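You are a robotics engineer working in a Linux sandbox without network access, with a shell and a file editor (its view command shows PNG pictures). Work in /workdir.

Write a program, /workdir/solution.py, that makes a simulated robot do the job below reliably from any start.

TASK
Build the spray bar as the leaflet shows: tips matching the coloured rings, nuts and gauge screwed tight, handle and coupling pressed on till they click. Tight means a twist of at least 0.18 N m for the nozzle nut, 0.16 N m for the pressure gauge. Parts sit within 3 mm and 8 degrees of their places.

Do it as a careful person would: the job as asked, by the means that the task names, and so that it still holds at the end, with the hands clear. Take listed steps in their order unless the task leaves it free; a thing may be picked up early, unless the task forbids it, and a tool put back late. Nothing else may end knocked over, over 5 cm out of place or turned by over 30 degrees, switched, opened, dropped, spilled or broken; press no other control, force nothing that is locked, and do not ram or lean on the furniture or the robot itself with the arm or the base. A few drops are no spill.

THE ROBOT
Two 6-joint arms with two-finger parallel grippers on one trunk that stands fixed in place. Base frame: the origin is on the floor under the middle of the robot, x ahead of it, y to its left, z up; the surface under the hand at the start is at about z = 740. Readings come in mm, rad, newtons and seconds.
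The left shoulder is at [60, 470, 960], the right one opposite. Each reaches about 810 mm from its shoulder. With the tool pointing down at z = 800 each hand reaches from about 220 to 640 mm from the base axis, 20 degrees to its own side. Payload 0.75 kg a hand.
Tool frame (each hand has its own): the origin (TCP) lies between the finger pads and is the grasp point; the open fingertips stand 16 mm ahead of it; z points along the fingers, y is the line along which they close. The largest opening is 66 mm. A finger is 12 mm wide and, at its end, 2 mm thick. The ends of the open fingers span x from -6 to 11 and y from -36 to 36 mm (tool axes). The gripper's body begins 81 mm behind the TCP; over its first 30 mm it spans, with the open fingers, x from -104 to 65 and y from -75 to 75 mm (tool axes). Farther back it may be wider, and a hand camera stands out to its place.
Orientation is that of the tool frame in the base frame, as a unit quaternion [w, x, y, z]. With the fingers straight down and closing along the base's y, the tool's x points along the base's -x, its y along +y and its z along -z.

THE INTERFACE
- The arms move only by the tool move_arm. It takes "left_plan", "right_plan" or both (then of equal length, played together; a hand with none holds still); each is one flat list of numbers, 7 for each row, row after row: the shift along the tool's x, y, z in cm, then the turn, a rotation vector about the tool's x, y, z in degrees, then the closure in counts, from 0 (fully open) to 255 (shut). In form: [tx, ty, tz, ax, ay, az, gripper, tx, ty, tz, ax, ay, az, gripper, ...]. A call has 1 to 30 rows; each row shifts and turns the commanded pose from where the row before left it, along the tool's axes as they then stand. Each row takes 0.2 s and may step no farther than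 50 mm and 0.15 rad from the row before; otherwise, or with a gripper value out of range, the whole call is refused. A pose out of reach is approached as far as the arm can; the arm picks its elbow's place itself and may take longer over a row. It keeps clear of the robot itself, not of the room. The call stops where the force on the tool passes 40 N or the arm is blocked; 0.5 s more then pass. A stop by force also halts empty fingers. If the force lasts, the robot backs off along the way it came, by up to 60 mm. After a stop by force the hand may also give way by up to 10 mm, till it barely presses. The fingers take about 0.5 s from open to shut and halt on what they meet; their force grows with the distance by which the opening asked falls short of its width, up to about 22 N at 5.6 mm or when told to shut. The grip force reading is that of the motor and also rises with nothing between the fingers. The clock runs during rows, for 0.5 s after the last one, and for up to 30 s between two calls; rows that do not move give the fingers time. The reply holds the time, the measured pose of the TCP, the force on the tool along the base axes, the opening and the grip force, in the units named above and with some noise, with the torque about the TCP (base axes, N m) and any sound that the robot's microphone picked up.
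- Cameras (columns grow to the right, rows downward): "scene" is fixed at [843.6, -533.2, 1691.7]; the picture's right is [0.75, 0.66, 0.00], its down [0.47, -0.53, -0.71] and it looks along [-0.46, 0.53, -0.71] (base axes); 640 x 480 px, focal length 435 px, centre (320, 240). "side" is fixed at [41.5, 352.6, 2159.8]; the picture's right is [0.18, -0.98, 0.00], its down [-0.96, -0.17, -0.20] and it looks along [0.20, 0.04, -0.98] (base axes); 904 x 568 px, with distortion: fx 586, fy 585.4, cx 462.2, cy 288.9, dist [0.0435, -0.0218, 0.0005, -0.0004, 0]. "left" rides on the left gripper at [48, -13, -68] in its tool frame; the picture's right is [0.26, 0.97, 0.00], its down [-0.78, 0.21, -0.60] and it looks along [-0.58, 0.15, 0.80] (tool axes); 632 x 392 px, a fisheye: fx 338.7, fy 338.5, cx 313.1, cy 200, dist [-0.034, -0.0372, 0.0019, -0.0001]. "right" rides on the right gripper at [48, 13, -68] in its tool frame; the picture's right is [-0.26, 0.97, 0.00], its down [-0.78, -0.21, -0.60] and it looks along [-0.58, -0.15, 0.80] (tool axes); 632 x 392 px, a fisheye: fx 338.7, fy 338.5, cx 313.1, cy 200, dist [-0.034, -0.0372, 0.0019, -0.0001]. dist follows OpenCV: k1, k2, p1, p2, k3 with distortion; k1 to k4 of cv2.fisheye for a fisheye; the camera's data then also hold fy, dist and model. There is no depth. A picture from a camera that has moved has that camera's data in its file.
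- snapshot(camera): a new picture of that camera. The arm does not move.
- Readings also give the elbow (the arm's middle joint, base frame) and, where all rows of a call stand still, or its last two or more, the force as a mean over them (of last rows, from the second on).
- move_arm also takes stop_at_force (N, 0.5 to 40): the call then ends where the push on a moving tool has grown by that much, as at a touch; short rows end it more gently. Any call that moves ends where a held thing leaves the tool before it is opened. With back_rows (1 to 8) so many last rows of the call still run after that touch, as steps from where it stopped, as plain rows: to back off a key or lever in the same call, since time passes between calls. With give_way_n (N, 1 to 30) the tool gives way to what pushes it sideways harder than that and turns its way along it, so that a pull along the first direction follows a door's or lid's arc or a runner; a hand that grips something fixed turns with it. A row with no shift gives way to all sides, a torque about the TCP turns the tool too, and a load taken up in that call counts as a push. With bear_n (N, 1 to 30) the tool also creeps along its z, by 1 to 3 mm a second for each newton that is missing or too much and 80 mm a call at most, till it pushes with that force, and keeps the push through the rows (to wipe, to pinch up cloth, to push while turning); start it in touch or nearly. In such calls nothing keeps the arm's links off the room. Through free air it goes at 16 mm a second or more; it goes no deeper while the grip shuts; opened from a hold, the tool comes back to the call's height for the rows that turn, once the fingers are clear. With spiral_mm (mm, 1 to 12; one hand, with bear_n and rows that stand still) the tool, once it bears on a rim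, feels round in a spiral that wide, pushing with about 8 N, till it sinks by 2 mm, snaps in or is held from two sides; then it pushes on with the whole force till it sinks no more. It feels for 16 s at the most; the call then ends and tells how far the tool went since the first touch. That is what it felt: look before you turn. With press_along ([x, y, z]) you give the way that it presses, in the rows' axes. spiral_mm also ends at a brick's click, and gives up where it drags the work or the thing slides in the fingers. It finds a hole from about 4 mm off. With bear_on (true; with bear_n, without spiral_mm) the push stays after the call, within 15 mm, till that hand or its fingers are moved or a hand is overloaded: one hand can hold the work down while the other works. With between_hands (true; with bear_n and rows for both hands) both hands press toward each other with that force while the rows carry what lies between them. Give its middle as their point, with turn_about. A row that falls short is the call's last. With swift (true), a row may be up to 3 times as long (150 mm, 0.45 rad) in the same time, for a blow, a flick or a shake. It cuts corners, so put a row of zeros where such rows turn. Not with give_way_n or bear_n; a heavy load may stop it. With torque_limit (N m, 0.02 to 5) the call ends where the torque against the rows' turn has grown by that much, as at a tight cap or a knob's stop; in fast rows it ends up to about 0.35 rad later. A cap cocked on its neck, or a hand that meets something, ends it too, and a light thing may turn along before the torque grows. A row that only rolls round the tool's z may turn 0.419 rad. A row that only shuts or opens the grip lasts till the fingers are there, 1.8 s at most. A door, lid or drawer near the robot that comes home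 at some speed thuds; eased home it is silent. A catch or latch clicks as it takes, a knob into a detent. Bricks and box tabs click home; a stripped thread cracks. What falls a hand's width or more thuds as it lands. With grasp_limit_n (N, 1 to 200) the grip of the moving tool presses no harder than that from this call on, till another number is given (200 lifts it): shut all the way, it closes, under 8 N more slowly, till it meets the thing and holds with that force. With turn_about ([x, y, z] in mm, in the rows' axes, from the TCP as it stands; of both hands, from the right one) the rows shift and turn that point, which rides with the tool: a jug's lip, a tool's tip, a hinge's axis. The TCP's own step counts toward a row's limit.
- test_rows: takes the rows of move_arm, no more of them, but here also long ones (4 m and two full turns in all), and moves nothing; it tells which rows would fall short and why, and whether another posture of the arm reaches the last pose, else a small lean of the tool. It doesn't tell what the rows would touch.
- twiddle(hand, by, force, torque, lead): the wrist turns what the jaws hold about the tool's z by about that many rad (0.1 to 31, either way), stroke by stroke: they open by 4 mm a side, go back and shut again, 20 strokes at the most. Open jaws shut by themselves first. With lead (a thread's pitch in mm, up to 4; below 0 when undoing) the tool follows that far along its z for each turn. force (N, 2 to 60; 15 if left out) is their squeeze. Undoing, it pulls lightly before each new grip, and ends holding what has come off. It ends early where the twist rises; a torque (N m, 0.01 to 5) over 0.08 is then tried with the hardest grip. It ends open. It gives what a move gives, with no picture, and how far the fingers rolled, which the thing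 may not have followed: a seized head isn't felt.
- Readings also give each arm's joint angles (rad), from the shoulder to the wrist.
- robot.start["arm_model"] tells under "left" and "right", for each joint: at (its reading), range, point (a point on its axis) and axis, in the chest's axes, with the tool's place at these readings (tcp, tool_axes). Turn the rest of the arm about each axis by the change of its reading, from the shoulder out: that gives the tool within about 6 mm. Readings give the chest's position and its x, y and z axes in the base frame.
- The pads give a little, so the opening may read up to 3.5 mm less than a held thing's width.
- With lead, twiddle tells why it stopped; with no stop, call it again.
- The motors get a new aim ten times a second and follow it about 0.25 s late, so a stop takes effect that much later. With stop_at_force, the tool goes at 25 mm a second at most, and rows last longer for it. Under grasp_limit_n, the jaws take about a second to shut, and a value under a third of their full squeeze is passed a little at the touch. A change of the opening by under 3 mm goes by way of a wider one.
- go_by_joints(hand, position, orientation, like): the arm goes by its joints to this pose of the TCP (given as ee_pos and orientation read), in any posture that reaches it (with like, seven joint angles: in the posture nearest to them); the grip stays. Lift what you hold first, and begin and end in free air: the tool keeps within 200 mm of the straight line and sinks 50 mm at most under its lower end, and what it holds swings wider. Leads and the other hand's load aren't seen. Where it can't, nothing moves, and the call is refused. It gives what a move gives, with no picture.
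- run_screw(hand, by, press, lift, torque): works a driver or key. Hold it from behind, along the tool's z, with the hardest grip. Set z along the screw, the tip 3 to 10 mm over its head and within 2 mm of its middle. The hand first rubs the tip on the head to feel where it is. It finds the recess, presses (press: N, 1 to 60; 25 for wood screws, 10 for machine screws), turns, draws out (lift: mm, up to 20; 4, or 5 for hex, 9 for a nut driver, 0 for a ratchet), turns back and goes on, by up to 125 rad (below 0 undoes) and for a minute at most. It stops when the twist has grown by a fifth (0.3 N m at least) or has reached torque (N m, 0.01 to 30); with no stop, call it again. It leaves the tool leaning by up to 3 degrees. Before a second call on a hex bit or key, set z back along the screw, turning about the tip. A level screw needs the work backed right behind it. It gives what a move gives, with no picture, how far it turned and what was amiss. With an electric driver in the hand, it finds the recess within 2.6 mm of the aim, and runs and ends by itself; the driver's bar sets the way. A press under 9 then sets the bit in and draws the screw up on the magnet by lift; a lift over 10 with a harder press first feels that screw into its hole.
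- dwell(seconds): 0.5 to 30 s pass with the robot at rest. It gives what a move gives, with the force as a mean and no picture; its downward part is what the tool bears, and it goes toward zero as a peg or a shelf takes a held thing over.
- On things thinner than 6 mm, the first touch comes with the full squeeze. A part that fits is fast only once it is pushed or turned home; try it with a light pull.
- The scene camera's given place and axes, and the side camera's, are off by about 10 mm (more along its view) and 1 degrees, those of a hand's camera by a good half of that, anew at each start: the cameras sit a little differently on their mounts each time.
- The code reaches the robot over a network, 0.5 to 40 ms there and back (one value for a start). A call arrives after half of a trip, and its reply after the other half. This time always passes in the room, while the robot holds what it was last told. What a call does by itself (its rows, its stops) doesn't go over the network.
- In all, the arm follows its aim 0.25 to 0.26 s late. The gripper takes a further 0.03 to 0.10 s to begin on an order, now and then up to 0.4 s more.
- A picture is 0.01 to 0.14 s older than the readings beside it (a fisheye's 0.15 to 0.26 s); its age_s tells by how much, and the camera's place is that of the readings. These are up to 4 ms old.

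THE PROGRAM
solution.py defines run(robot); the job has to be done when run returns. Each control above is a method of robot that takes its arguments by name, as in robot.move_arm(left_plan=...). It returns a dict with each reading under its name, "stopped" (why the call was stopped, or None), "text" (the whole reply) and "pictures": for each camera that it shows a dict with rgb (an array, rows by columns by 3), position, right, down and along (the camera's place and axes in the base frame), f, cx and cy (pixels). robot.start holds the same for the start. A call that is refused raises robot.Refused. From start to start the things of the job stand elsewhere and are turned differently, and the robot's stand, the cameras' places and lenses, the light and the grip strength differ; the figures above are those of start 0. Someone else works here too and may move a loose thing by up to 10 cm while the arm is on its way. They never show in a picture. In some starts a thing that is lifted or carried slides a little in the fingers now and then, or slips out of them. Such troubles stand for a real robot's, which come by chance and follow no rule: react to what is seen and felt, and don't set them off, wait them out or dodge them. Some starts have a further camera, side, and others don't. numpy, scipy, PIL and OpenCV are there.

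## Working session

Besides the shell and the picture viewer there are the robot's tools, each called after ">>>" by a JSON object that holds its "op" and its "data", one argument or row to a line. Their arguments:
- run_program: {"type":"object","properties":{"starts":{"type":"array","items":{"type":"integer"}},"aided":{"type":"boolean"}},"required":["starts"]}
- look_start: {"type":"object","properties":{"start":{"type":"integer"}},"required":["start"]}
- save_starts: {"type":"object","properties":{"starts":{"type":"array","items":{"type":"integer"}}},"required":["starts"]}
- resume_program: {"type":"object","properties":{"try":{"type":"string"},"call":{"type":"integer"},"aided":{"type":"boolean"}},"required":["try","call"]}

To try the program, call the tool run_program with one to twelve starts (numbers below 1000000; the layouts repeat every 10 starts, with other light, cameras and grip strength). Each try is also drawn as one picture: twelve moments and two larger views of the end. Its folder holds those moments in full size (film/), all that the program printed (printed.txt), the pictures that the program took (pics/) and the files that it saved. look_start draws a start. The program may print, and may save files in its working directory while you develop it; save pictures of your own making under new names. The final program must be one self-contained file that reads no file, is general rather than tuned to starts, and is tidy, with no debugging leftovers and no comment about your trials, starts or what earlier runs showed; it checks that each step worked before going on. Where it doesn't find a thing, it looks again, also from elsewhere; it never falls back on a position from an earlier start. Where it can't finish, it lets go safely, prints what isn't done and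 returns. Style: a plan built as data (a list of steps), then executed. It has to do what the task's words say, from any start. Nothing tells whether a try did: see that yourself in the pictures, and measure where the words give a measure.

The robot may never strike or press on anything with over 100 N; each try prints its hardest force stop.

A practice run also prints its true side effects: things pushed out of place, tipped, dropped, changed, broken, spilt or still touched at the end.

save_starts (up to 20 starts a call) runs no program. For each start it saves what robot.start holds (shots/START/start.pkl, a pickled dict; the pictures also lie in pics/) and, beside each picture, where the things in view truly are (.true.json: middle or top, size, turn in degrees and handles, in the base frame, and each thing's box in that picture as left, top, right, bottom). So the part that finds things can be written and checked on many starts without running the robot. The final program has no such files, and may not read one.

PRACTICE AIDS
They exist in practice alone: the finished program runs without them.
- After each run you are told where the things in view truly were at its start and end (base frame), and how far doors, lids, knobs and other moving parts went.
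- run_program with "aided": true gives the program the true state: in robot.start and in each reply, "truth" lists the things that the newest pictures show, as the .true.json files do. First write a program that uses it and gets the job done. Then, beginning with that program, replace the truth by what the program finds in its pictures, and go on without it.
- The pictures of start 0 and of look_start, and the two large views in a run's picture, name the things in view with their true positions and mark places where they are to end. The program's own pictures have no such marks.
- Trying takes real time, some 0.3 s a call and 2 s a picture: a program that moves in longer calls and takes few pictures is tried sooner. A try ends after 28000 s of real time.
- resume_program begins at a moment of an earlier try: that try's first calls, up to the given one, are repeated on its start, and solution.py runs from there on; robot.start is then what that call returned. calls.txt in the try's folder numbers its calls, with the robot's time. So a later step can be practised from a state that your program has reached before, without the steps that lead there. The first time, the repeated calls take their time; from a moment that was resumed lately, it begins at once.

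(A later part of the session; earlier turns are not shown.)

```bash
cd /workdir; cat src/e_vision.py src/f_calibration.py
```

```text
# ---------------------------------------------------------------- pictures

class View:
    """A hand camera's picture, with the camera's frame and the pixels that the fingers leave free."""

    def __init__(self, picture, angles, opening):
        self.rgb = np.asarray(picture["rgb"])
        self.image = cv2.GaussianBlur(self.rgb.astype(np.float32), (0, 0), 0.5)
        self.soft = np.sqrt(cv2.GaussianBlur(self.image, (0, 0), 1.8) + 20)
        self.focal = np.array([picture["f"], picture["fy"]])
        self.centre = np.array([picture["cx"], picture["cy"]])
        self.bend = np.r_[np.array(picture["dist"])[::-1], 1]
        self.angles, self.opening = angles, opening
        self.frame = np.eye(4)
        rows, columns = np.indices(self.rgb.shape[:2])
        self.lens = np.uint8(np.hypot(columns - self.centre[0], rows - self.centre[1]) < 324)
        self.lens[[0, -1]] = self.lens[:, [0, -1]] = 0
        self.free = self.lens

    @property
    def eye(self):
        return self.frame[:3, 3]

    def pixels(self, points, frame=None):
        frame = self.frame if frame is None else frame
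        local = (points - frame[:3, 3]) @ frame[:3, :3]
        radius = np.hypot(local[..., 0], local[..., 1]) + 1e-9
        angle = np.minimum(np.arctan2(radius, local[..., 2]), 1.3)
        return local[..., :2] * (angle * np.polyval(self.bend, angle ** 2) / radius)[..., None] \
            * self.focal + self.centre

    def rays(self, pixels):
        flat = (np.asarray(pixels, float) - self.centre) / self.focal
        radius = norm(flat, axis=-1, keepdims=True) + 1e-9
        angle = np.linspace(0, 1.3, 200)
        angle = np.interp(radius, angle * np.polyval(self.bend, angle ** 2), angle)
        return np.concatenate([flat / radius * np.sin(angle), np.cos(angle)], -1) @ self.frame[:3, :3].T

    def at_height(self, pixels, z):
        rays = self.rays(pixels)
        return self.eye + rays * (z - self.eye[2]) / np.minimum(rays[..., 2:], -0.02)

    def mask_fingers(self, mount):
        self.free = self.lens.copy()
        for side, hull in itertools.product((-1, 1), FINGER_HULLS):
            corners = (hull + Y * self.opening / 2) * [1, side, 1]
            points = corners[:, None] + np.linspace(0, 1, 12)[:, None, None, None] * (corners - corners[:, None])
            pixels = self.pixels(points.reshape(-1, 3), mount)
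            cv2.fillConvexPoly(self.free, cv2.convexHull(np.int32(pixels.round())), 0)
        self.free = cv2.erode(self.free, np.ones((5, 5), np.uint8))

    def shows(self, points, others=(), skin=0.0):
        """Which points are in the picture and behind none of the others, each a shape with its frame."""
        clear = sample(self.free, self.pixels(points), cv2.INTER_NEAREST) > 0
        for shape, frame in others:
            back = inv(frame)
            clear[clear] = ~shape.covers(apply(back, self.eye), apply(back, points[clear]), skin)
        return clear

    def find_edges(self, pixels, normals, reach):
        """How far along each normal the nearest clear edge lies, and how clear it is (0 to 1)."""
        steps = np.arange(-reach - 0.5, reach + 0.51, 0.25)
        across, along = pixels[:, None] + normals[:, None] * steps[:, None], normals[:, None] @ [[0, 1], [-1, 0]]
        strip = sample(self.image, np.array([across - 0.6 * along, across + 0.6 * along]), cv2.INTER_CUBIC).mean(0)
        rise = norm(strip[:, 4:] - strip[:, :-4], axis=2) / np.sqrt(20 + strip[:, 2:-2].mean(2).clip(0))
        before, here, after, steps = rise[:, :-2], rise[:, 1:-1], rise[:, 2:], steps[3:-3]
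        peaks = (here >= after) & (here > before)
        best = np.arange(len(pixels)), (here * peaks * np.exp(-(steps / reach) ** 2 / 0.72)).argmax(1)
        lean = 0.5 * (before - after)[best] / ((before - 2 * here + after)[best] - 1e-9)
        return steps[best[1]] + 0.25 * np.clip(lean, -1, 1), np.clip(here[best] - 0.3, 0, 1) * peaks[best]


def sample(image, pixels, how=cv2.INTER_LINEAR, border=cv2.BORDER_CONSTANT):
    if not pixels.size:
        return np.zeros(pixels.shape[:-1] + image.shape[2:])
    grid = np.float32(pixels).reshape(-1, pixels.shape[-2], 2)
    return cv2.remap(image, grid, None, how, borderMode=border).reshape(pixels.shape[:-1] + image.shape[2:])


@dataclass
class Fit:
    frame: np.ndarray
    score: float = 0.0      # the share of the outline that lies on edges
    seen: float = 0.0       # the share of the outline that is in view
    count: int = 0
    knowledge: np.ndarray = field(default_factory=lambda: np.zeros((6, 6)))


def trust(shift_mm, turn_deg, axes=np.eye(3)):
    """The inverse covariance of a frame that is known to so many mm and degrees along the axes."""
    both = np.kron(np.eye(2), axes)
    return both @ np.diag(np.r_[shift_mm * np.ones(3), np.radians(turn_deg) * np.ones(3)] ** -2.0) @ both.T


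def fit_edges(sights, frame, prior, reaches, others=(), expected=None):
    """Moves a frame till, for each (view, shape), the shape's outline lies on the picture's edges."""
    expected = frame if expected is None else expected
    fit = Fit(frame)
    for reach in reaches:
        found, sectors, whole = [], [], 0
        for view, shape in sights:
            edges = shape.outline(apply(inv(frame), view.eye))
            whole += len(edges)
            points = apply(frame, edges[:, :3])
            clear = view.shows(points, others)
            if clear.sum() < 6:
                continue
            points, ways = points[clear], edges[clear, 3:] @ frame[:3, :3].T
            pixels = view.pixels(points)
            rates = (view.pixels(points + 0.01 * np.eye(3)[:, None]) - pixels) * 100
            normals = unit(np.einsum("nk,kni->ni", ways, rates)) @ [[0, 1], [-1, 0]]
            sectors.append(np.int32(np.arctan2(normals[:, 0], normals[:, 1]) % np.pi * 1.27))
            pull = np.einsum("kni,ni->nk", rates, normals)
            found.append(np.column_stack([pull, np.cross(points - frame[:3, 3], pull),
                                          *view.find_edges(pixels, normals, reach)]))
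        if not found:
            return Fit(frame)
        found = np.vstack(found)
        rate, offsets, clearness = found[:, :6], found[:, 6], found[:, 7]
        step, noise = np.zeros(6), max(0.5, 0.25 * reach)
        for _ in range(3):
            weight = clearness / (1 + ((offsets - rate @ step) / (0.3 * reach)) ** 2) / noise ** 2
            knowledge = rate.T * weight @ rate
            step = np.linalg.solve(knowledge + prior, rate.T * weight @ offsets + prior @ gap(expected, frame))
        frame = nudged(frame, step)
        sectors = np.concatenate(sectors)
        score = np.average(clearness * np.exp(-2 * (offsets - rate @ step) ** 2),
                           weights=1 / (np.bincount(sectors)[sectors] + 0.1 * len(found)))
        fit = Fit(frame, score, len(found) / whole, len(found), knowledge)
    return fit


DRAWS = np.vstack([np.zeros(6), np.random.default_rng(0).normal(size=(4000, 6))])


def scan(view, shape, frame, prior, count, others=(), seeds=6):
    """Draws frames from the prior. Returns them with how well their outlines lie on edges, the best first."""
    edges = shape.outline(apply(inv(frame), view.eye))
    edges = edges[view.shows(apply(frame, edges[:, :3]), others)]
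    if len(edges) < 6:
        return frame[None], np.zeros(1)
    edges = edges[::1 + len(edges) // 120]
    spread = np.linalg.cholesky(inv(prior)).T

    def rated(frames):
        pixels, onward = (view.pixels(apply(frames, edges[:, :3] + step * edges[:, 3:])) for step in (0, 0.1))
        normals = unit(onward - pixels) @ [[0, 2], [-2, 0]]
        rise = norm(sample(view.soft, pixels + normals) - sample(view.soft, pixels - normals), axis=2)
        scores = np.mean(np.tanh(rise / 1.5) * sample(view.free, pixels, cv2.INTER_NEAREST), 1)
        order = np.argsort(-scores)
        return frames[order], scores[order]

    frames = rated(nudged(frame, DRAWS[:count] @ spread))[0][:seeds]
    near = [rated(nudged(best, DRAWS[:20 + count // 10] @ spread * 0.25)) for best in frames]
    near.sort(key=lambda pair: -pair[1][0])
    return np.array([pair[0][0] for pair in near]), np.array([pair[1][0] for pair in near])


def locate(view, shape, frame, prior, others=(), count=400, enough=0.6):
    """Fits a shape near the frame; where that fits badly, from the likeliest other starts too."""
    reaches = (6, 4, 3, 2, 1.5)
    best = fit_edges([(view, shape)], frame, prior, reaches, others)
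    if best.score < enough and best.count:
        for start in scan(view, shape, frame, prior, count, others)[0][:4]:
            fit = fit_edges([(view, shape)], start, prior, reaches[1:], others, frame)
            best = max(best, fit, key=lambda fit: fit.score * min(fit.count, 0.8 * best.count))
    return best


def find_mount(views, given):
    """The camera's true frame on the hand, from where the dark fingers show in its pictures."""
    offsets = np.array(list(itertools.product(np.arange(-18, 18.1, 1.5), repeat=3)))
    sights, contrast = [], 0
    for view, side in itertools.product(views, (-1, 1)):
        view.frame, view.free = pose(given[:3, :3]), view.lens
        mirror = np.array([1, side, 1])
        origin = side * Y * view.opening / 2 - given[:3, 3]
        finger = Shape(FINGER_EDGES.edges * np.tile(mirror, 2)).at(*origin)
        sights.append((view, finger))
        points = finger.edges[:, :3]
        pixels = view.pixels(points)
        normals = unit(view.pixels(points + 0.1 * finger.edges[:, 3:]) - pixels) @ [[0, 1], [-1, 0]]
        normals *= np.sign(np.sum(normals * (pixels - view.pixels(FINGER_MIDDLE * mirror + origin)), 1))[:, None]
        light = np.log(cv2.GaussianBlur(view.image.mean(2), (0, 0), 1.5) + 10)
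        pixels = view.pixels(points + offsets[:, None])
        contrast += np.tanh(2 * (sample(light, pixels + 3 * normals) - sample(light, pixels - 3 * normals))).sum(1)
    fit = max((fit_edges(sights, shift(offsets[i]), trust(8, 0.8), (6, 4, 3, 2, 2, 1.5), expected=np.eye(4))
               for i in np.argsort(-contrast)[:4]), key=lambda fit: fit.score)
    return shift(given[:3, 3]) @ inv(fit.frame) @ pose(given[:3, :3]), fit.score


def plane(x_range, y_range, z, step):
    """A grid of points on a level plane."""
    return np.stack(np.meshgrid(np.arange(*x_range, step), np.arange(*y_range, step), [z], indexing="ij"), -1)[:, :, 0]


def white_rings(view):
    """Where white rings of a holder's size and height lie."""
    grid = plane(view.eye[0] + np.array([-200, 450]), view.eye[1] + np.array([-450, 450]), 10, 1.5)
    light = np.log(sample(view.image.min(2), view.pixels(grid)) + 20)
    radius = 1.5 * np.hypot(*np.mgrid[-12:13, -12:13])
    hole, ring, around = (cv2.filter2D(light, -1, np.float32(band / band.sum())) for band in
                          (radius < 4.5, (radius > 6.5) & (radius < 10.5), (radius > 13) & (radius < 17)))
    strength = np.minimum(ring - hole, ring - around) * view.shows(grid)
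    peaks = (strength > 0.1) & (strength == cv2.dilate(strength, np.ones((15, 15))))
    return grid[peaks][np.argsort(-strength[peaks])[:24]]


def find_board(view):
    """The board's frame as this view has it, from the rows of white holders."""
    rings = white_rings(view)
    flat = rings[:, 0] + 1j * rings[:, 1]
    holders = np.array([(x, y, top) for x, y, _, top, _ in HOLDERS])
    pattern = holders[:, 0] + 1j * holders[:, 1]
    guesses = {}
    for (a, b), (i, j) in itertools.product(itertools.permutations(flat, 2), itertools.combinations(pattern, 2)):
        factor = (b - a) / (j - i)
        if abs(j - i) < 110 and 0.8 < abs(factor) < 1.25 and abs(np.angle(factor)) < 0.8:
            misses = np.abs((a + factor * (pattern - i))[:, None] - flat)
            hits = np.flatnonzero(misses.min(1) < 4 + 0.06 * np.abs(pattern - (i + j) / 2))
            guesses[tuple(hits), tuple(misses.argmin(1)[hits])] = pose(
                spin(Z, np.angle(factor)), ((a - factor * i).real, (a - factor * i).imag, 0))
    best, prior = Fit(np.eye(4)), trust((60, 60, 25), (3, 3, 10))
    for (hits, peaks), frame in sorted(guesses.items(), key=lambda item: -len(item[0][0]))[:6]:
        seen, step = view.pixels(rings[list(peaks)]), np.zeros(6)
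        for _ in range(4):
            miss, rate = slope(
                lambda d: (view.pixels(apply(nudged(frame, d), holders[list(hits)])) - seen).ravel(), step)
            step = step - np.linalg.solve(rate.T @ rate + prior, rate.T @ miss + prior @ step)
        fit = locate(view, BOARD + BAR, nudged(frame, step), rate.T @ rate / 9 + prior, count=600, enough=1)
        best = max(best, fit, key=lambda fit: fit.score * min(fit.count, 200))
    return best
# ---------------------------------------------------------------- where a hand truly is

class Calibration:
    """Learns from pictures of the board where the hand is in the board's frame at given angles."""

    SPREAD = np.r_[30, 30, 8, np.radians([0.8, 0.8, 4]),        # the arm's foot
                   np.radians([0.5, 2, 2, 2, 2, 2]),            # the joints' zeros
                   0.4, 0.4, 0.4, np.radians([0.3, 0.3, 0.3]),  # the camera's seat
                   np.radians([0.4, 0.4, 0.2])]                 # sag under the arm's weight

    def __init__(self, chain, mount):
        self.chain, self.mount = chain, mount
        self.foot = shift(chain.shoulder - Z * MAT_HEIGHT)
        self.errors = np.zeros(len(self.SPREAD))
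        self.covariance = np.diag(self.SPREAD ** 2)
        self.sightings = []
        self.tweak = np.eye(4)

    def _parts(self, errors):
        before = nudged(self.foot, errors[:6]) @ shift(-self.chain.shoulder)
        return before, nudged(self.mount, errors[12:18])

    def _offsets(self, angles, errors):
        offsets = errors[6:12] + 0 * angles
        offsets[..., [1, 2, 4]] += errors[18:] * self.chain.loads(angles)
        return offsets

    def _camera(self, angles, errors):
        before, after = self._parts(errors)
        return before @ self.chain.forward(angles + self._offsets(angles, errors)) @ after

    @property
    def shoulder(self):
        return self.foot[:3, 3] + self.errors[:3]

    def camera(self, angles):
        return self.tweak @ self._camera(angles, self.errors)

    def tool(self, angles):
        return self.camera(angles) @ inv(self.mount)

    def angles(self, tool):
        before, after = self._parts(self.errors)
        angles = self.chain.inverse(inv(self.tweak @ before) @ tool @ self.mount @ inv(after))
        return angles - self._offsets(angles - self._offsets(angles, self.errors), self.errors)

    def _wobble(self, angles):
        """The covariance, about the board's origin, of what the model leaves unexplained."""
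        carry = np.eye(6)
        carry[:3, 3:] = np.cross(np.eye(3), self.tool(angles)[:3, 3])
        return carry @ inv(trust(0.25, 0.06)) @ carry.T

    def doubt(self, angles):
        """The covariance of the board's frame as a picture from these angles will show it."""
        back = inv(self._camera(angles, self.errors))
        rate = slope(lambda e: gap(self._camera(angles, e) @ back, np.eye(4)), self.errors)[1]
        return rate @ self.covariance @ rate.T + self._wobble(angles)

    def learn(self, view, board):
        """Takes in the board's frame as fitted in a view, and makes the model true near that view."""
        if not self.sightings:
            heading = np.arctan2(board.frame[1, 0], board.frame[0, 0])
            self.foot = inv(pose(spin(Z, heading), board.frame[:3, 3] * [1, 1, 0])) @ self.foot
        axes = np.kron(np.eye(2), board.frame[:3, :3])
        own = axes.T @ board.knowledge @ axes + trust(1e3, 1e3)
        seen, wobble = inv(view.frame) @ board.frame, self._wobble(view.angles)
        self.sightings.append((view.angles, seen, np.linalg.cholesky(inv(inv(own) + wobble)).T))
        angles, seens, roots = map(np.array, zip(*self.sightings))

        def misses(errors):
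            return np.einsum("nij,nj->ni", roots, gap(self._camera(angles, errors) @ seens, np.eye(4)))

        for _ in range(2 if len(angles) > 4 else 5):
            miss, rate = slope(misses, self.errors, 1e-6)
            weight = 1 / (1 + np.sum(miss ** 2, 1) / 40)
            weight /= weight.max()
            self.covariance = inv(np.einsum("n,nij,nik->jk", weight, rate, rate) + np.diag(self.SPREAD ** -2.0))
            self.errors = self.errors - self.covariance @ (
                np.einsum("n,nij,ni->j", weight, rate, miss) + self.errors / self.SPREAD ** 2)
        rest = gap(self._camera(view.angles, self.errors) @ seen, np.eye(4))
        self.tweak = inv(nudged(np.eye(4), np.linalg.solve(own + inv(wobble), own @ rest)))

    def place(self, view, landmarks, others=()):
        """Gives the view its camera's frame. Tells whether the landmarks were seen in it."""
        self.tweak = np.eye(4)
        view.frame = self.camera(view.angles)
        fit, novice = Fit(np.eye(4)), len(self.sightings) < 3
        if self.sightings:
            fit = locate(view, landmarks, np.eye(4), inv(2 * self.doubt(view.angles)), others, 2000, 1 if novice else 0.5)
        if novice and fit.score < 0.5:
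            fit = find_board(view)
        seen = fit.score >= 0.42 and fit.count >= (150 if novice else 30)
        if seen:
            self.learn(view, fit)
            view.frame = self.camera(view.angles)
        view.board = fit
        return seen
```

```bash
cd /workdir; cat src/g_arm.py src/h_finding.py src/i_room.py src/j_bench.py
```

```text
# ---------------------------------------------------------------- moving one arm

@dataclass(eq=False)
class Load:
    kind: Kind
    frame: np.ndarray       # in the tool's frame
    width: float


class Arm:
    """Drives a soft arm in the board's frame, taking up the slack that friction leaves in each joint."""

    SLACK = np.array([2.5, 15.0, 9.0, 3.0, 3.5, 3.0]) / 1000     # half of each joint's dead band
    PUSHING = np.array([0.0, -1.0, 1.0, 0.0, -1.0, 1.0])       # the joints' ways while screwing something down
    SAG = np.array([0.0, -20.0, 2.0, 0.0, 0.0, 0.0]) / 1000

    def __init__(self, robot, side):
        self.robot, self.side = robot, side
        self.chain = Chain(robot.start, side)
        self.model = self.load = self.last_view = None
        self.closure, self.parked, self.heard = 0.0, False, ""
        self._read(robot.start)
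        self._forget_aim(np.zeros(6))

    @property
    def tool(self):
        return self.model.tool(self.angles)

    @property
    def cargo(self):
        return [(self.load.kind.shape, self.tool @ self.load.frame)] if self.load else []

    @property
    def twist(self):
        """The torque with which the wrist turns what it holds, clockwise from above."""
        return -self.chain.forward(self.angles)[:3, 2] @ self.reply[self.side + "_torque"]

    def _read(self, reply):
        self.reply = reply
        self.angles = self.chain.read(reply, self.side)
        self.opening = reply[self.side + "_width"]
        self.heard += "".join(row for row in reply["text"].splitlines() if row.startswith("heard"))

    def _forget_aim(self, way):
        self.way = way
        self.aim = self.angles - self._lag(self.angles, way)

    def _lag(self, angles, way):
        """How far joints that last moved this way come to rest from their aim."""
        load = np.ones_like(angles)
        load[..., 1] = self.chain.loads(angles)[..., 0].clip(0.3)
        return (self.SAG - way * self.SLACK) * load

    def look(self):
        picture = self.robot.snapshot(camera=self.side)["pictures"][self.side]
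        self.last_view = View(picture, self.angles, self.opening)
        return self.last_view

    def given_mount(self):
        """The camera's frame on the hand as the robot states it."""
        start = self.robot.start
        picture = start["pictures"][self.side]
        axes = nearest_rotation(np.transpose([picture["right"], picture["down"], picture["along"]]))
        return inv(self.chain.forward(self.chain.read(start, self.side))) @ pose(axes, picture["position"])

    def send(self, aims, rest=0, **options):
        """Plays one row for each of the aims, and some still ones. Returns why it stopped, or None."""
        frames = self.chain.forward(np.array([self.aim, *aims] + [aims[-1]] * rest))
        steps = gap(inv(frames[:-1]) @ frames[1:], np.eye(4))
        rows = np.column_stack([steps[:, :3] / 10, np.degrees(steps[:, 3:]), np.full(len(steps), self.closure)])
        for chunk in np.array_split(rows, -(-len(rows) // 30)):
            self._read(self.robot.move_arm(**{self.side + "_plan": chunk.round(5).ravel().tolist()}, **options))
            if self.reply["stopped"]:
                self._forget_aim(np.zeros(6))
                return self.reply["stopped"]
        self.aim = aims[-1]
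        return None

    def follow(self, path, pace=1.0, rest=0, gain=1.0, way=None, **options):
        """Goes through a dense list of angles and slows down at its end; pace 1 is about 220 mm a second."""
        path = np.vstack([self.angles, path])
        moves = np.diff(path, axis=0)
        moving = np.ptp(path, axis=0) > 6e-4
        ways = [np.sign(moves[np.argmax(np.abs(moves) > 2e-5, 0), range(6)])]
        for move in moves:
            ways.append(np.where(np.abs(move) > 2e-5, np.sign(move), ways[-1]))
        if way is not None:
            ways, moving = [way] * len(path), True
        aims = np.where(moving, path - self._lag(path, np.array(ways)), self.aim)
        frames = self.chain.forward(aims)
        steps = gap(frames[1:], frames[:-1])
        length = np.r_[0, np.cumsum(np.maximum(norm(steps[:, :3], axis=1) / 46, norm(steps[:, 3:], axis=1) / 0.138))]
        shares = np.r_[[0.5] * (pace > 1), np.ones(int(length[-1] / pace + 0.2)), 0.6, 0.25]
        times = np.r_[0, np.cumsum(shares)] / shares.sum() * length[-1]
        rows = np.column_stack([np.interp(times, length, aim) for aim in aims.T])
        stopped = self.send(rows, rest, **options)
        if not stopped:
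            self.way = np.where(moving, ways[-1], self.way)
            self.aim = self.aim + gain * moving * (self.angles - self._lag(self.angles, self.way) - self.aim)
        return stopped

    def straight(self, start, goal):
        step = gap(goal, start)
        return self.model.angles(line(start, goal, 2 + int(norm(step[:3]) / 4 + norm(step[3:]) / 0.03)))

    def glide(self, goal, **options):
        return self.follow(self.straight(self.tool, goal), **options)

    def swing_to(self, goal):
        """Goes to the tool's frame as the robot reads it, by the shortest way of the joints."""
        return self.follow(np.linspace(self.angles, self.chain.inverse(goal), 60)[1:], rest=1)

    def miss(self, goal, point=PAD):
        """How far a point on the tool is from where it would be with the tool at the goal."""
        return apply(self.tool, point) - apply(goal, point)

    def open_to(self, width):
        self.closure = float(np.clip(255 * (1 - width / 66), 0, 255))

    def close(self, force=200):
        self.open_to(0)
        return self.send([self.aim], grasp_limit_n=force)

    def release(self, width):
        """Stops pushing, then opens."""
        self.load = None
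        self.follow([self.angles], way=np.zeros(6), gain=0)
        self.open_to(width)
        return self.send([self.aim + 1e-4], rest=2)
# ---------------------------------------------------------------- finding the loose parts and the easel

BENCH_X, BENCH_Y = (-264, 330), (-540, 620)


def toned(colours, tone):
    """How strongly colours have a tone; 1 more stands for a clear difference."""
    hue, saturation, value = np.moveaxis(cv2.cvtColor(colours, cv2.COLOR_RGB2HSV), -1, 0)
    vividness = saturation * value / (value + 30)
    if tone == "white":
        return 3.0 * np.log(value * (1 - saturation) + 30)
    if tone == "dark":
        return -2.5 * np.log(value + 30) - 8 * np.maximum(vividness - 0.15, 0)
    return 4.0 * vividness * np.exp(-(wrap(hue - tone, 360) / (12 if tone < 90 else 25)) ** 2 / 2)


def patches(view, kinds, others):
    """Where the bench shows a patch of a kind's tone and size: (kind, pixel), the strongest first."""
    grid = plane(BENCH_X, BENCH_Y, 12, 2.0)
    pixels = view.pixels(grid)
    colours = sample(view.image, pixels)
    free = np.float32(sample(view.free, pixels, cv2.INTER_NEAREST) * (norm(grid - view.eye, axis=2) < 560))
    circle = np.exp(2j * np.pi * np.arange(16) / 16)
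    found = []
    for kind in kinds:
        share, tone = (cv2.GaussianBlur(layer, (0, 0), kind.size / 4) for layer in (free, free * toned(colours, kind.tone)))
        tone = np.where(share > 0.3, tone / (share + 1e-6), np.float32(-99))
        cells = np.argwhere((tone == cv2.dilate(tone, np.ones((int(kind.size) | 1,) * 2))) & (share > 0.7)
                            & (grid[..., 0] > BENCH_X[0] + 10))
        around = (cells @ [1j, 1])[:, None] + circle * (0.9 * kind.size + 2)
        around = sample(tone, np.stack([around.real, around.imag], -1), cv2.INTER_NEAREST, cv2.BORDER_REPLICATE)
        around = np.sort(np.where(around > -99, around, 99), 1)
        strength = tone[tuple(cells.T)] - around[np.arange(len(cells)), np.sum(around < 99, 1) * 2 // 3]
        cells, strength = tuple(cells[strength > 0.5].T), strength[strength > 0.5]
        clear = view.shows(view.at_height(pixels[cells], -5), others, -3.0)
        found += [(value, kind, pixel) for value, pixel in zip(strength[clear], pixels[cells][clear])]
    return [patch[1:] for patch in sorted(found, key=lambda patch: -patch[0])]


def grounds(place, radius):
    """The levels that the bench has within a radius of the place."""
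    return set(floor(place + radius * np.array([X + Y, X - Y, -X - Y, Y - X])))


def rest_prior(kind, frame, spread):
    """How well the frame of a part that rests on the bench is known, given its place to so many mm."""
    standing = abs(frame[2, 2]) > 0.99
    on_edge = len(grounds(frame[:3, 3], 18)) > 1 and (kind.base > 8 or not standing)
    tilt = 12 if on_edge else 0.5 if standing else 3
    return trust((spread, spread, 4 if on_edge else 0.7), (tilt, tilt, 1 if standing and kind.round else 10))


def filled(view, shape, frame):
    """The share of the shape's silhouette that differs in colour from what lies around it."""
    eye = apply(inv(frame), view.eye)
    outline = view.pixels(apply(frame, shape.outline(eye)[:, :3]))
    border = 0.2 * np.ptp(outline, axis=0).max()
    pixels = np.stack(np.meshgrid(*np.linspace(outline.min(0) - border, outline.max(0) + border, 26).T), -1)
    inside = shape.covers(eye, apply(inv(frame), view.eye + 900 * view.rays(pixels.reshape(-1, 2))), 0.0)
    inside = np.uint8(inside.reshape(26, 26))
    near, far = (cv2.dilate(inside, np.ones((size, size))) for size in (3, 7))
    free = sample(view.free, pixels, cv2.INTER_NEAREST) > 0
    colours = np.sqrt(sample(view.image, pixels) + 20)
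    within, around = colours[free & (inside > 0)], colours[free & (far > near)]
    if min(len(within), len(around)) < 10:
        return 0.0
    return np.mean(np.tanh(np.quantile(norm(within[:, None] - around, axis=2), 0.15, axis=1) / 1.5) ** 2)


def rate_part(view, kind, start, expected, prior, others):
    """Fits a part; the score also counts how well it is filled and how likely its posture is."""
    fit = fit_edges([(view, kind.shape)], start, prior, (4, 3, 2, 1.5), others, expected)
    if fit.count:
        fit.score *= (filled(view, kind.shape, fit.frame) ** 0.4 * min(1, 1.2 * fit.seen)
                      * np.interp(fit.frame[2, 2], (-1, 0.5, 1), (0.75, 0.88, 1)))
    return fit


def recognise(view, kind, pixel, others):
    """The fit of a part of this kind that shows at the pixel, standing or else lying."""
    best = Fit(np.eye(4))
    for tilts, tries in (((0,), 4), (kind.rests, 6)):
        starts = []
        for tilt, ground in itertools.product(tilts, (0, TABLE)):
            count = 16 if tilt % 180 else 1 if kind.round else 8
            height = kind.resting(tilt)[2, 3]
            place = view.at_height(pixel, ground + height) - Z * height
            if ground in grounds(place, 0.5 * kind.size):
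                for frame in kind.resting(tilt, np.arange(count) * np.pi / 8, place):
                    prior = rest_prior(kind, frame, 0.45 * kind.size)
                    frames, scores = scan(view, kind.shape, frame, prior, *((300, (), 3) if count == 1 else (60, (), 1)))
                    starts += [(score, start, frame, prior) for score, start in zip(scores, frames)]
        for start in sorted(starts, key=lambda start: -start[0])[:tries]:
            best = max(best, rate_part(view, kind, *start[1:], others), key=lambda fit: fit.score)
        if best.score > 0.66:
            break
    return best


def find_parts(view, kinds, others, known=()):
    """The parts that a view shows on the bench, as pairs of kind and fit; known pairs of kind and frame come first."""
    found = [(kind, rate_part(view, kind, frame, frame, rest_prior(kind, frame, 4), others)) for kind, frame in known]

    def hidden(pixel, parts):
        return not view.shows(view.at_height([pixel], -5), [(kind.shape, fit.frame) for kind, fit in parts], -1.5)[0]

    places = [(kind, view.pixels(frame[:3, 3])) for kind, frame in known] + patches(view, kinds, others)[:30]
    for kind, pixel in places:
        if not hidden(pixel, [pair for pair in found if pair[1].score > 0.6]):
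            found.append((kind, recognise(view, kind, pixel, others)))
    parts = []
    for kind, fit in sorted(found, key=lambda pair: -pair[1].score * pair[0].size ** 0.3):
        if fit.score > 0.3 and not hidden(view.pixels(fit.frame[:3, 3]), parts):
            parts.append((kind, fit))
    return parts


def find_easel(views):
    """The frame of the leaflet's easel, from where the bright sheet borders on the table."""
    edges = EASEL.edges[::2]
    inward = 5 * np.cross(SHEET[:3, 0], edges[:, 3:])
    places = plane((125, 290), (-180, 180), 0, 5.0).reshape(-1, 3)
    frames = pose(spin(Z, np.radians(np.arange(-20, 21, 2.0)))[:, None], places).reshape(-1, 4, 4)
    scores = np.zeros(len(frames))
    for view, part in itertools.product(views, np.array_split(np.arange(len(frames)), 8)):
        paper = np.log(view.image.min(2) + 20) - 2 * np.ptp(view.image, axis=2) / (view.image.max(2) + 20)
        inside, outside = (view.pixels(apply(frames[part], edges[:, :3] + side * inward)) for side in (1, -1))
        free = sample(view.free, inside, cv2.INTER_NEAREST) * sample(view.free, outside, cv2.INTER_NEAREST)
        scores[part] += np.sum(free * np.clip(sample(paper, inside) - sample(paper, outside), -1, 1), 1)
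    return fit_edges([(view, EASEL) for view in views], frames[scores.argmax()], trust((5, 5, 0.3), (0.3, 0.3, 2)),
                     (6, 4, 3, 2))
# ---------------------------------------------------------------- room for the hand

@functools.cache
def finger_points(opening):
    points = []
    for hull in FINGER_HULLS:
        shares = np.linspace(0, 1, 9)[:, None, None, None]
        between = (hull[:, None] + shares * (hull - hull[:, None])).reshape(-1, 3)
        points.append(between[np.unique((between / (6, 9, 7)).round(), axis=0, return_index=True)[1]])
    points = np.vstack(points + FINGER_HULLS) + Y * opening / 2
    return np.vstack([points, points * (1, -1, 1)])


class Room:
    """Height maps of what stands on the bench, grown by several margins."""

    CORNER, STEP, CELLS = np.array([-480.0, -760.0]), 2.0, (520, 800)
    MARGINS = (2, 5, 9, 15, 24)
    PRICES = np.array([np.inf, 4.0, 1.2, 0.4, 0.1, 0.0])     # by how many of the margins are kept
    BODY = HAND.skin(15.0)

    def __init__(self, bodies, seat=None):
        """What is stacked at the seat, if one is given, does not count."""
        heights = np.full(self.CELLS, -99, np.float32)
        for shape, frame in bodies:
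            points = apply(frame, shape.points)
            if seat is not None:
                points = points[(flat_distance(points, seat) > 27) | (points[:, 2] < RING_TOP + 1)]
            np.maximum.at(heights, self._cells(points), points[:, 2])
        self.maps = [cv2.dilate(heights, cv2.getStructuringElement(cv2.MORPH_ELLIPSE, (margin + 1 | 1,) * 2))
                     + 0.6 * margin for margin in self.MARGINS]

    def _cells(self, points):
        cells = np.int32((points[..., :2] - self.CORNER) / self.STEP + 0.5)
        return cells[..., 0].clip(0, self.CELLS[0] - 1), cells[..., 1].clip(0, self.CELLS[1] - 1)

    def free(self, points):
        """How far each point is from the nearest thing."""
        return self.STEP * cv2.distanceTransform(np.uint8(self.maps[0] < -50), cv2.DIST_L2, 5)[self._cells(points)]

    def kept(self, frames, points, above):
        """How many of the margins the points keep in each frame; none unless so far above the bench."""
        points = apply(np.float32(frames), np.float32(points))
        cells = self._cells(points)
        going = np.flatnonzero(np.all(points[..., 2] > floor(points) + above, 1))
        kept = np.zeros(len(frames), int)
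        for heights in self.maps:
            going = going[np.all(points[going, :, 2] > heights[cells[0][going], cells[1][going]], 1)]
            kept[going] += 1
        return kept

    def price(self, tools, opening):
        """What it costs in room to have the hand at these frames with its fingers this far apart."""
        price = self.PRICES[self.kept(tools, finger_points(opening), 1.0)]
        fits = np.isfinite(price)
        price[fits] += self.PRICES[np.maximum(self.kept(tools[fits], self.BODY, 5.0) - 1, 0)] - self.PRICES[-2]
        return price
# ---------------------------------------------------------------- what is known of the bench

@dataclass(eq=False)
class Part:
    kind: Kind
    frame: np.ndarray
    belief: float = 0.0     # the running mean of its scores in the views that should show it
    merit: float = 0.0      # how good the sighting was that its frame comes from
    fresh: bool = False     # whether the latest view showed it

    @property
    def place(self):
        return self.frame[:3, 3]

    @property
    def body(self):
        return self.kind.shape, self.frame


def nearness(eye, points):
    """How surely a camera makes out a part at this distance."""
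    return np.interp(norm(points - eye, axis=-1), (170, 300, 480, 560), (0.85, 0.55, 0.35, 0))


def levelled(frame):
    """The frame's shift along the mat and its turn about the vertical."""
    return pose(spin(Z, np.arctan2(frame[1, 0], frame[0, 0])), frame[:3, 3] * (1, 1, 0))


class Bench:
    """The bar, the easel and the loose parts in the board's frame, kept up to date from the pictures."""

    CELLS = plane((-230, 320), (-500, 600), 10, 30).reshape(-1, 3)

    def __init__(self):
        self.bar, self.easel = np.eye(4), None
        self.built = BAR                    # the bar with what has been put on it
        self.loose = []
        self.wanted = list(KINDS)
        self.unseen = np.ones(len(self.CELLS))
        self.ring_votes = np.zeros((len(NOZZLES), len(TIPS)))

    def fixtures(self):
        level = np.eye(4)
        return [(BOARD, level), (LABEL, level), (SHIRTS, level), (EASEL, self.easel), (self.built, self.bar)]

    def parts(self, kind=None, belief=0.2):
        return [part for part in self.loose if part.belief > belief and kind in (None, part.kind)]

    def bodies(self, without=None):
        """All that stands on the bench, save for what is at the given place."""
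        return self.fixtures() + [part.body for part in self.parts(belief=0.15)
                                  if without is None or flat_distance(part.place, without) > 14]

    def follow_bar(self, view, held):
        """The bar's frame as a view shows it; keeps up with the bar if it has slid."""
        others = self.fixtures()[:-1] + held
        fit = locate(view, self.built, self.bar, trust((3, 3, 0.5), (0.15, 0.15, 0.6)), others, 0, 0)
        if fit.score < 0.4 and fit.seen > 0.15:
            moved = locate(view, self.built, self.bar, trust((30, 30, 0.5), (0.15, 0.15, 5)), others, 4000, 1)
            if moved.score > 0.5 and moved.count > 80:
                fit = moved
        if fit.score < 0.35 or fit.count < 40:
            return self.bar
        self.bar = levelled(fit.frame)
        return fit.frame

    def read_rings(self, view, held):
        for votes, y in zip(self.ring_votes, NOZZLES):
            points = apply(self.bar, rim(14.3, RING_TOP + 0.3).at(0, y).edges[:, :3])
            points = points[view.shows(points, self.bodies() + held, 0.0)]
            if len(points) > 5:
                colours = sample(view.image, view.pixels(points[None]))
                votes += [np.sum(np.tanh(toned(colours, tip.tone)) * nearness(view.eye, points)) for tip in TIPS]

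    def ring_tips(self):
        """The kind of tip that each ring asks for; None where its colour isn't clear yet."""
        return [TIPS[votes.argmax()] if votes.max() > 2 + 2 * np.median(votes) else None for votes in self.ring_votes]

    def _clarity(self, view, part, held):
        points = apply(part.frame, part.kind.shape.outline(apply(inv(part.frame), view.eye))[:, :3])
        if not view.shows(points).any():
            return 0.0
        return np.mean(view.shows(points, self.bodies(part.place) + held, 1.5)) ** 3 * nearness(view.eye, part.place)

    def take_stock(self, view, held):
        """Brings the list of loose parts in line with what a view shows."""
        weights = {part: self._clarity(view, part, held) for part in self.loose}
        known = [(part.kind, part.frame) for part in self.parts() if weights[part] > 0.15]
        scores = {}
        for kind, fit in find_parts(view, self.wanted, self.fixtures() + held, known):
            twins = [part for part in self.loose if part.kind is kind and part not in scores]
            part = min(twins, key=lambda part: flat_distance(part.place, fit.frame[:3, 3]), default=None)
            if part is None or flat_distance(part.place, fit.frame[:3, 3]) > 18:
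                part = Part(kind, fit.frame)
                self.loose.append(part)
            scores[part] = fit.score
            weights[part] = max(self._clarity(view, Part(kind, fit.frame), held), 0.2)
            if weights[part] * fit.score > 0.7 * part.merit:
                part.frame, part.merit = fit.frame, weights[part] * fit.score
        for part, weight in weights.items():
            part.belief += weight * (scores.get(part, 0.0) - part.belief)
            part.fresh = part in scores
        self.loose = self.parts(belief=0.08)
        self.unseen *= 1 - view.shows(self.CELLS, self.bodies() + held) * nearness(view.eye, self.CELLS)

    def suspect(self, place, reach):
        """Makes the surroundings of a place the first to be searched."""
        self.unseen = 0.15 + self.unseen / 2 + 2 * np.exp(-(flat_distance(self.CELLS, place) / reach) ** 2 / 2)
```

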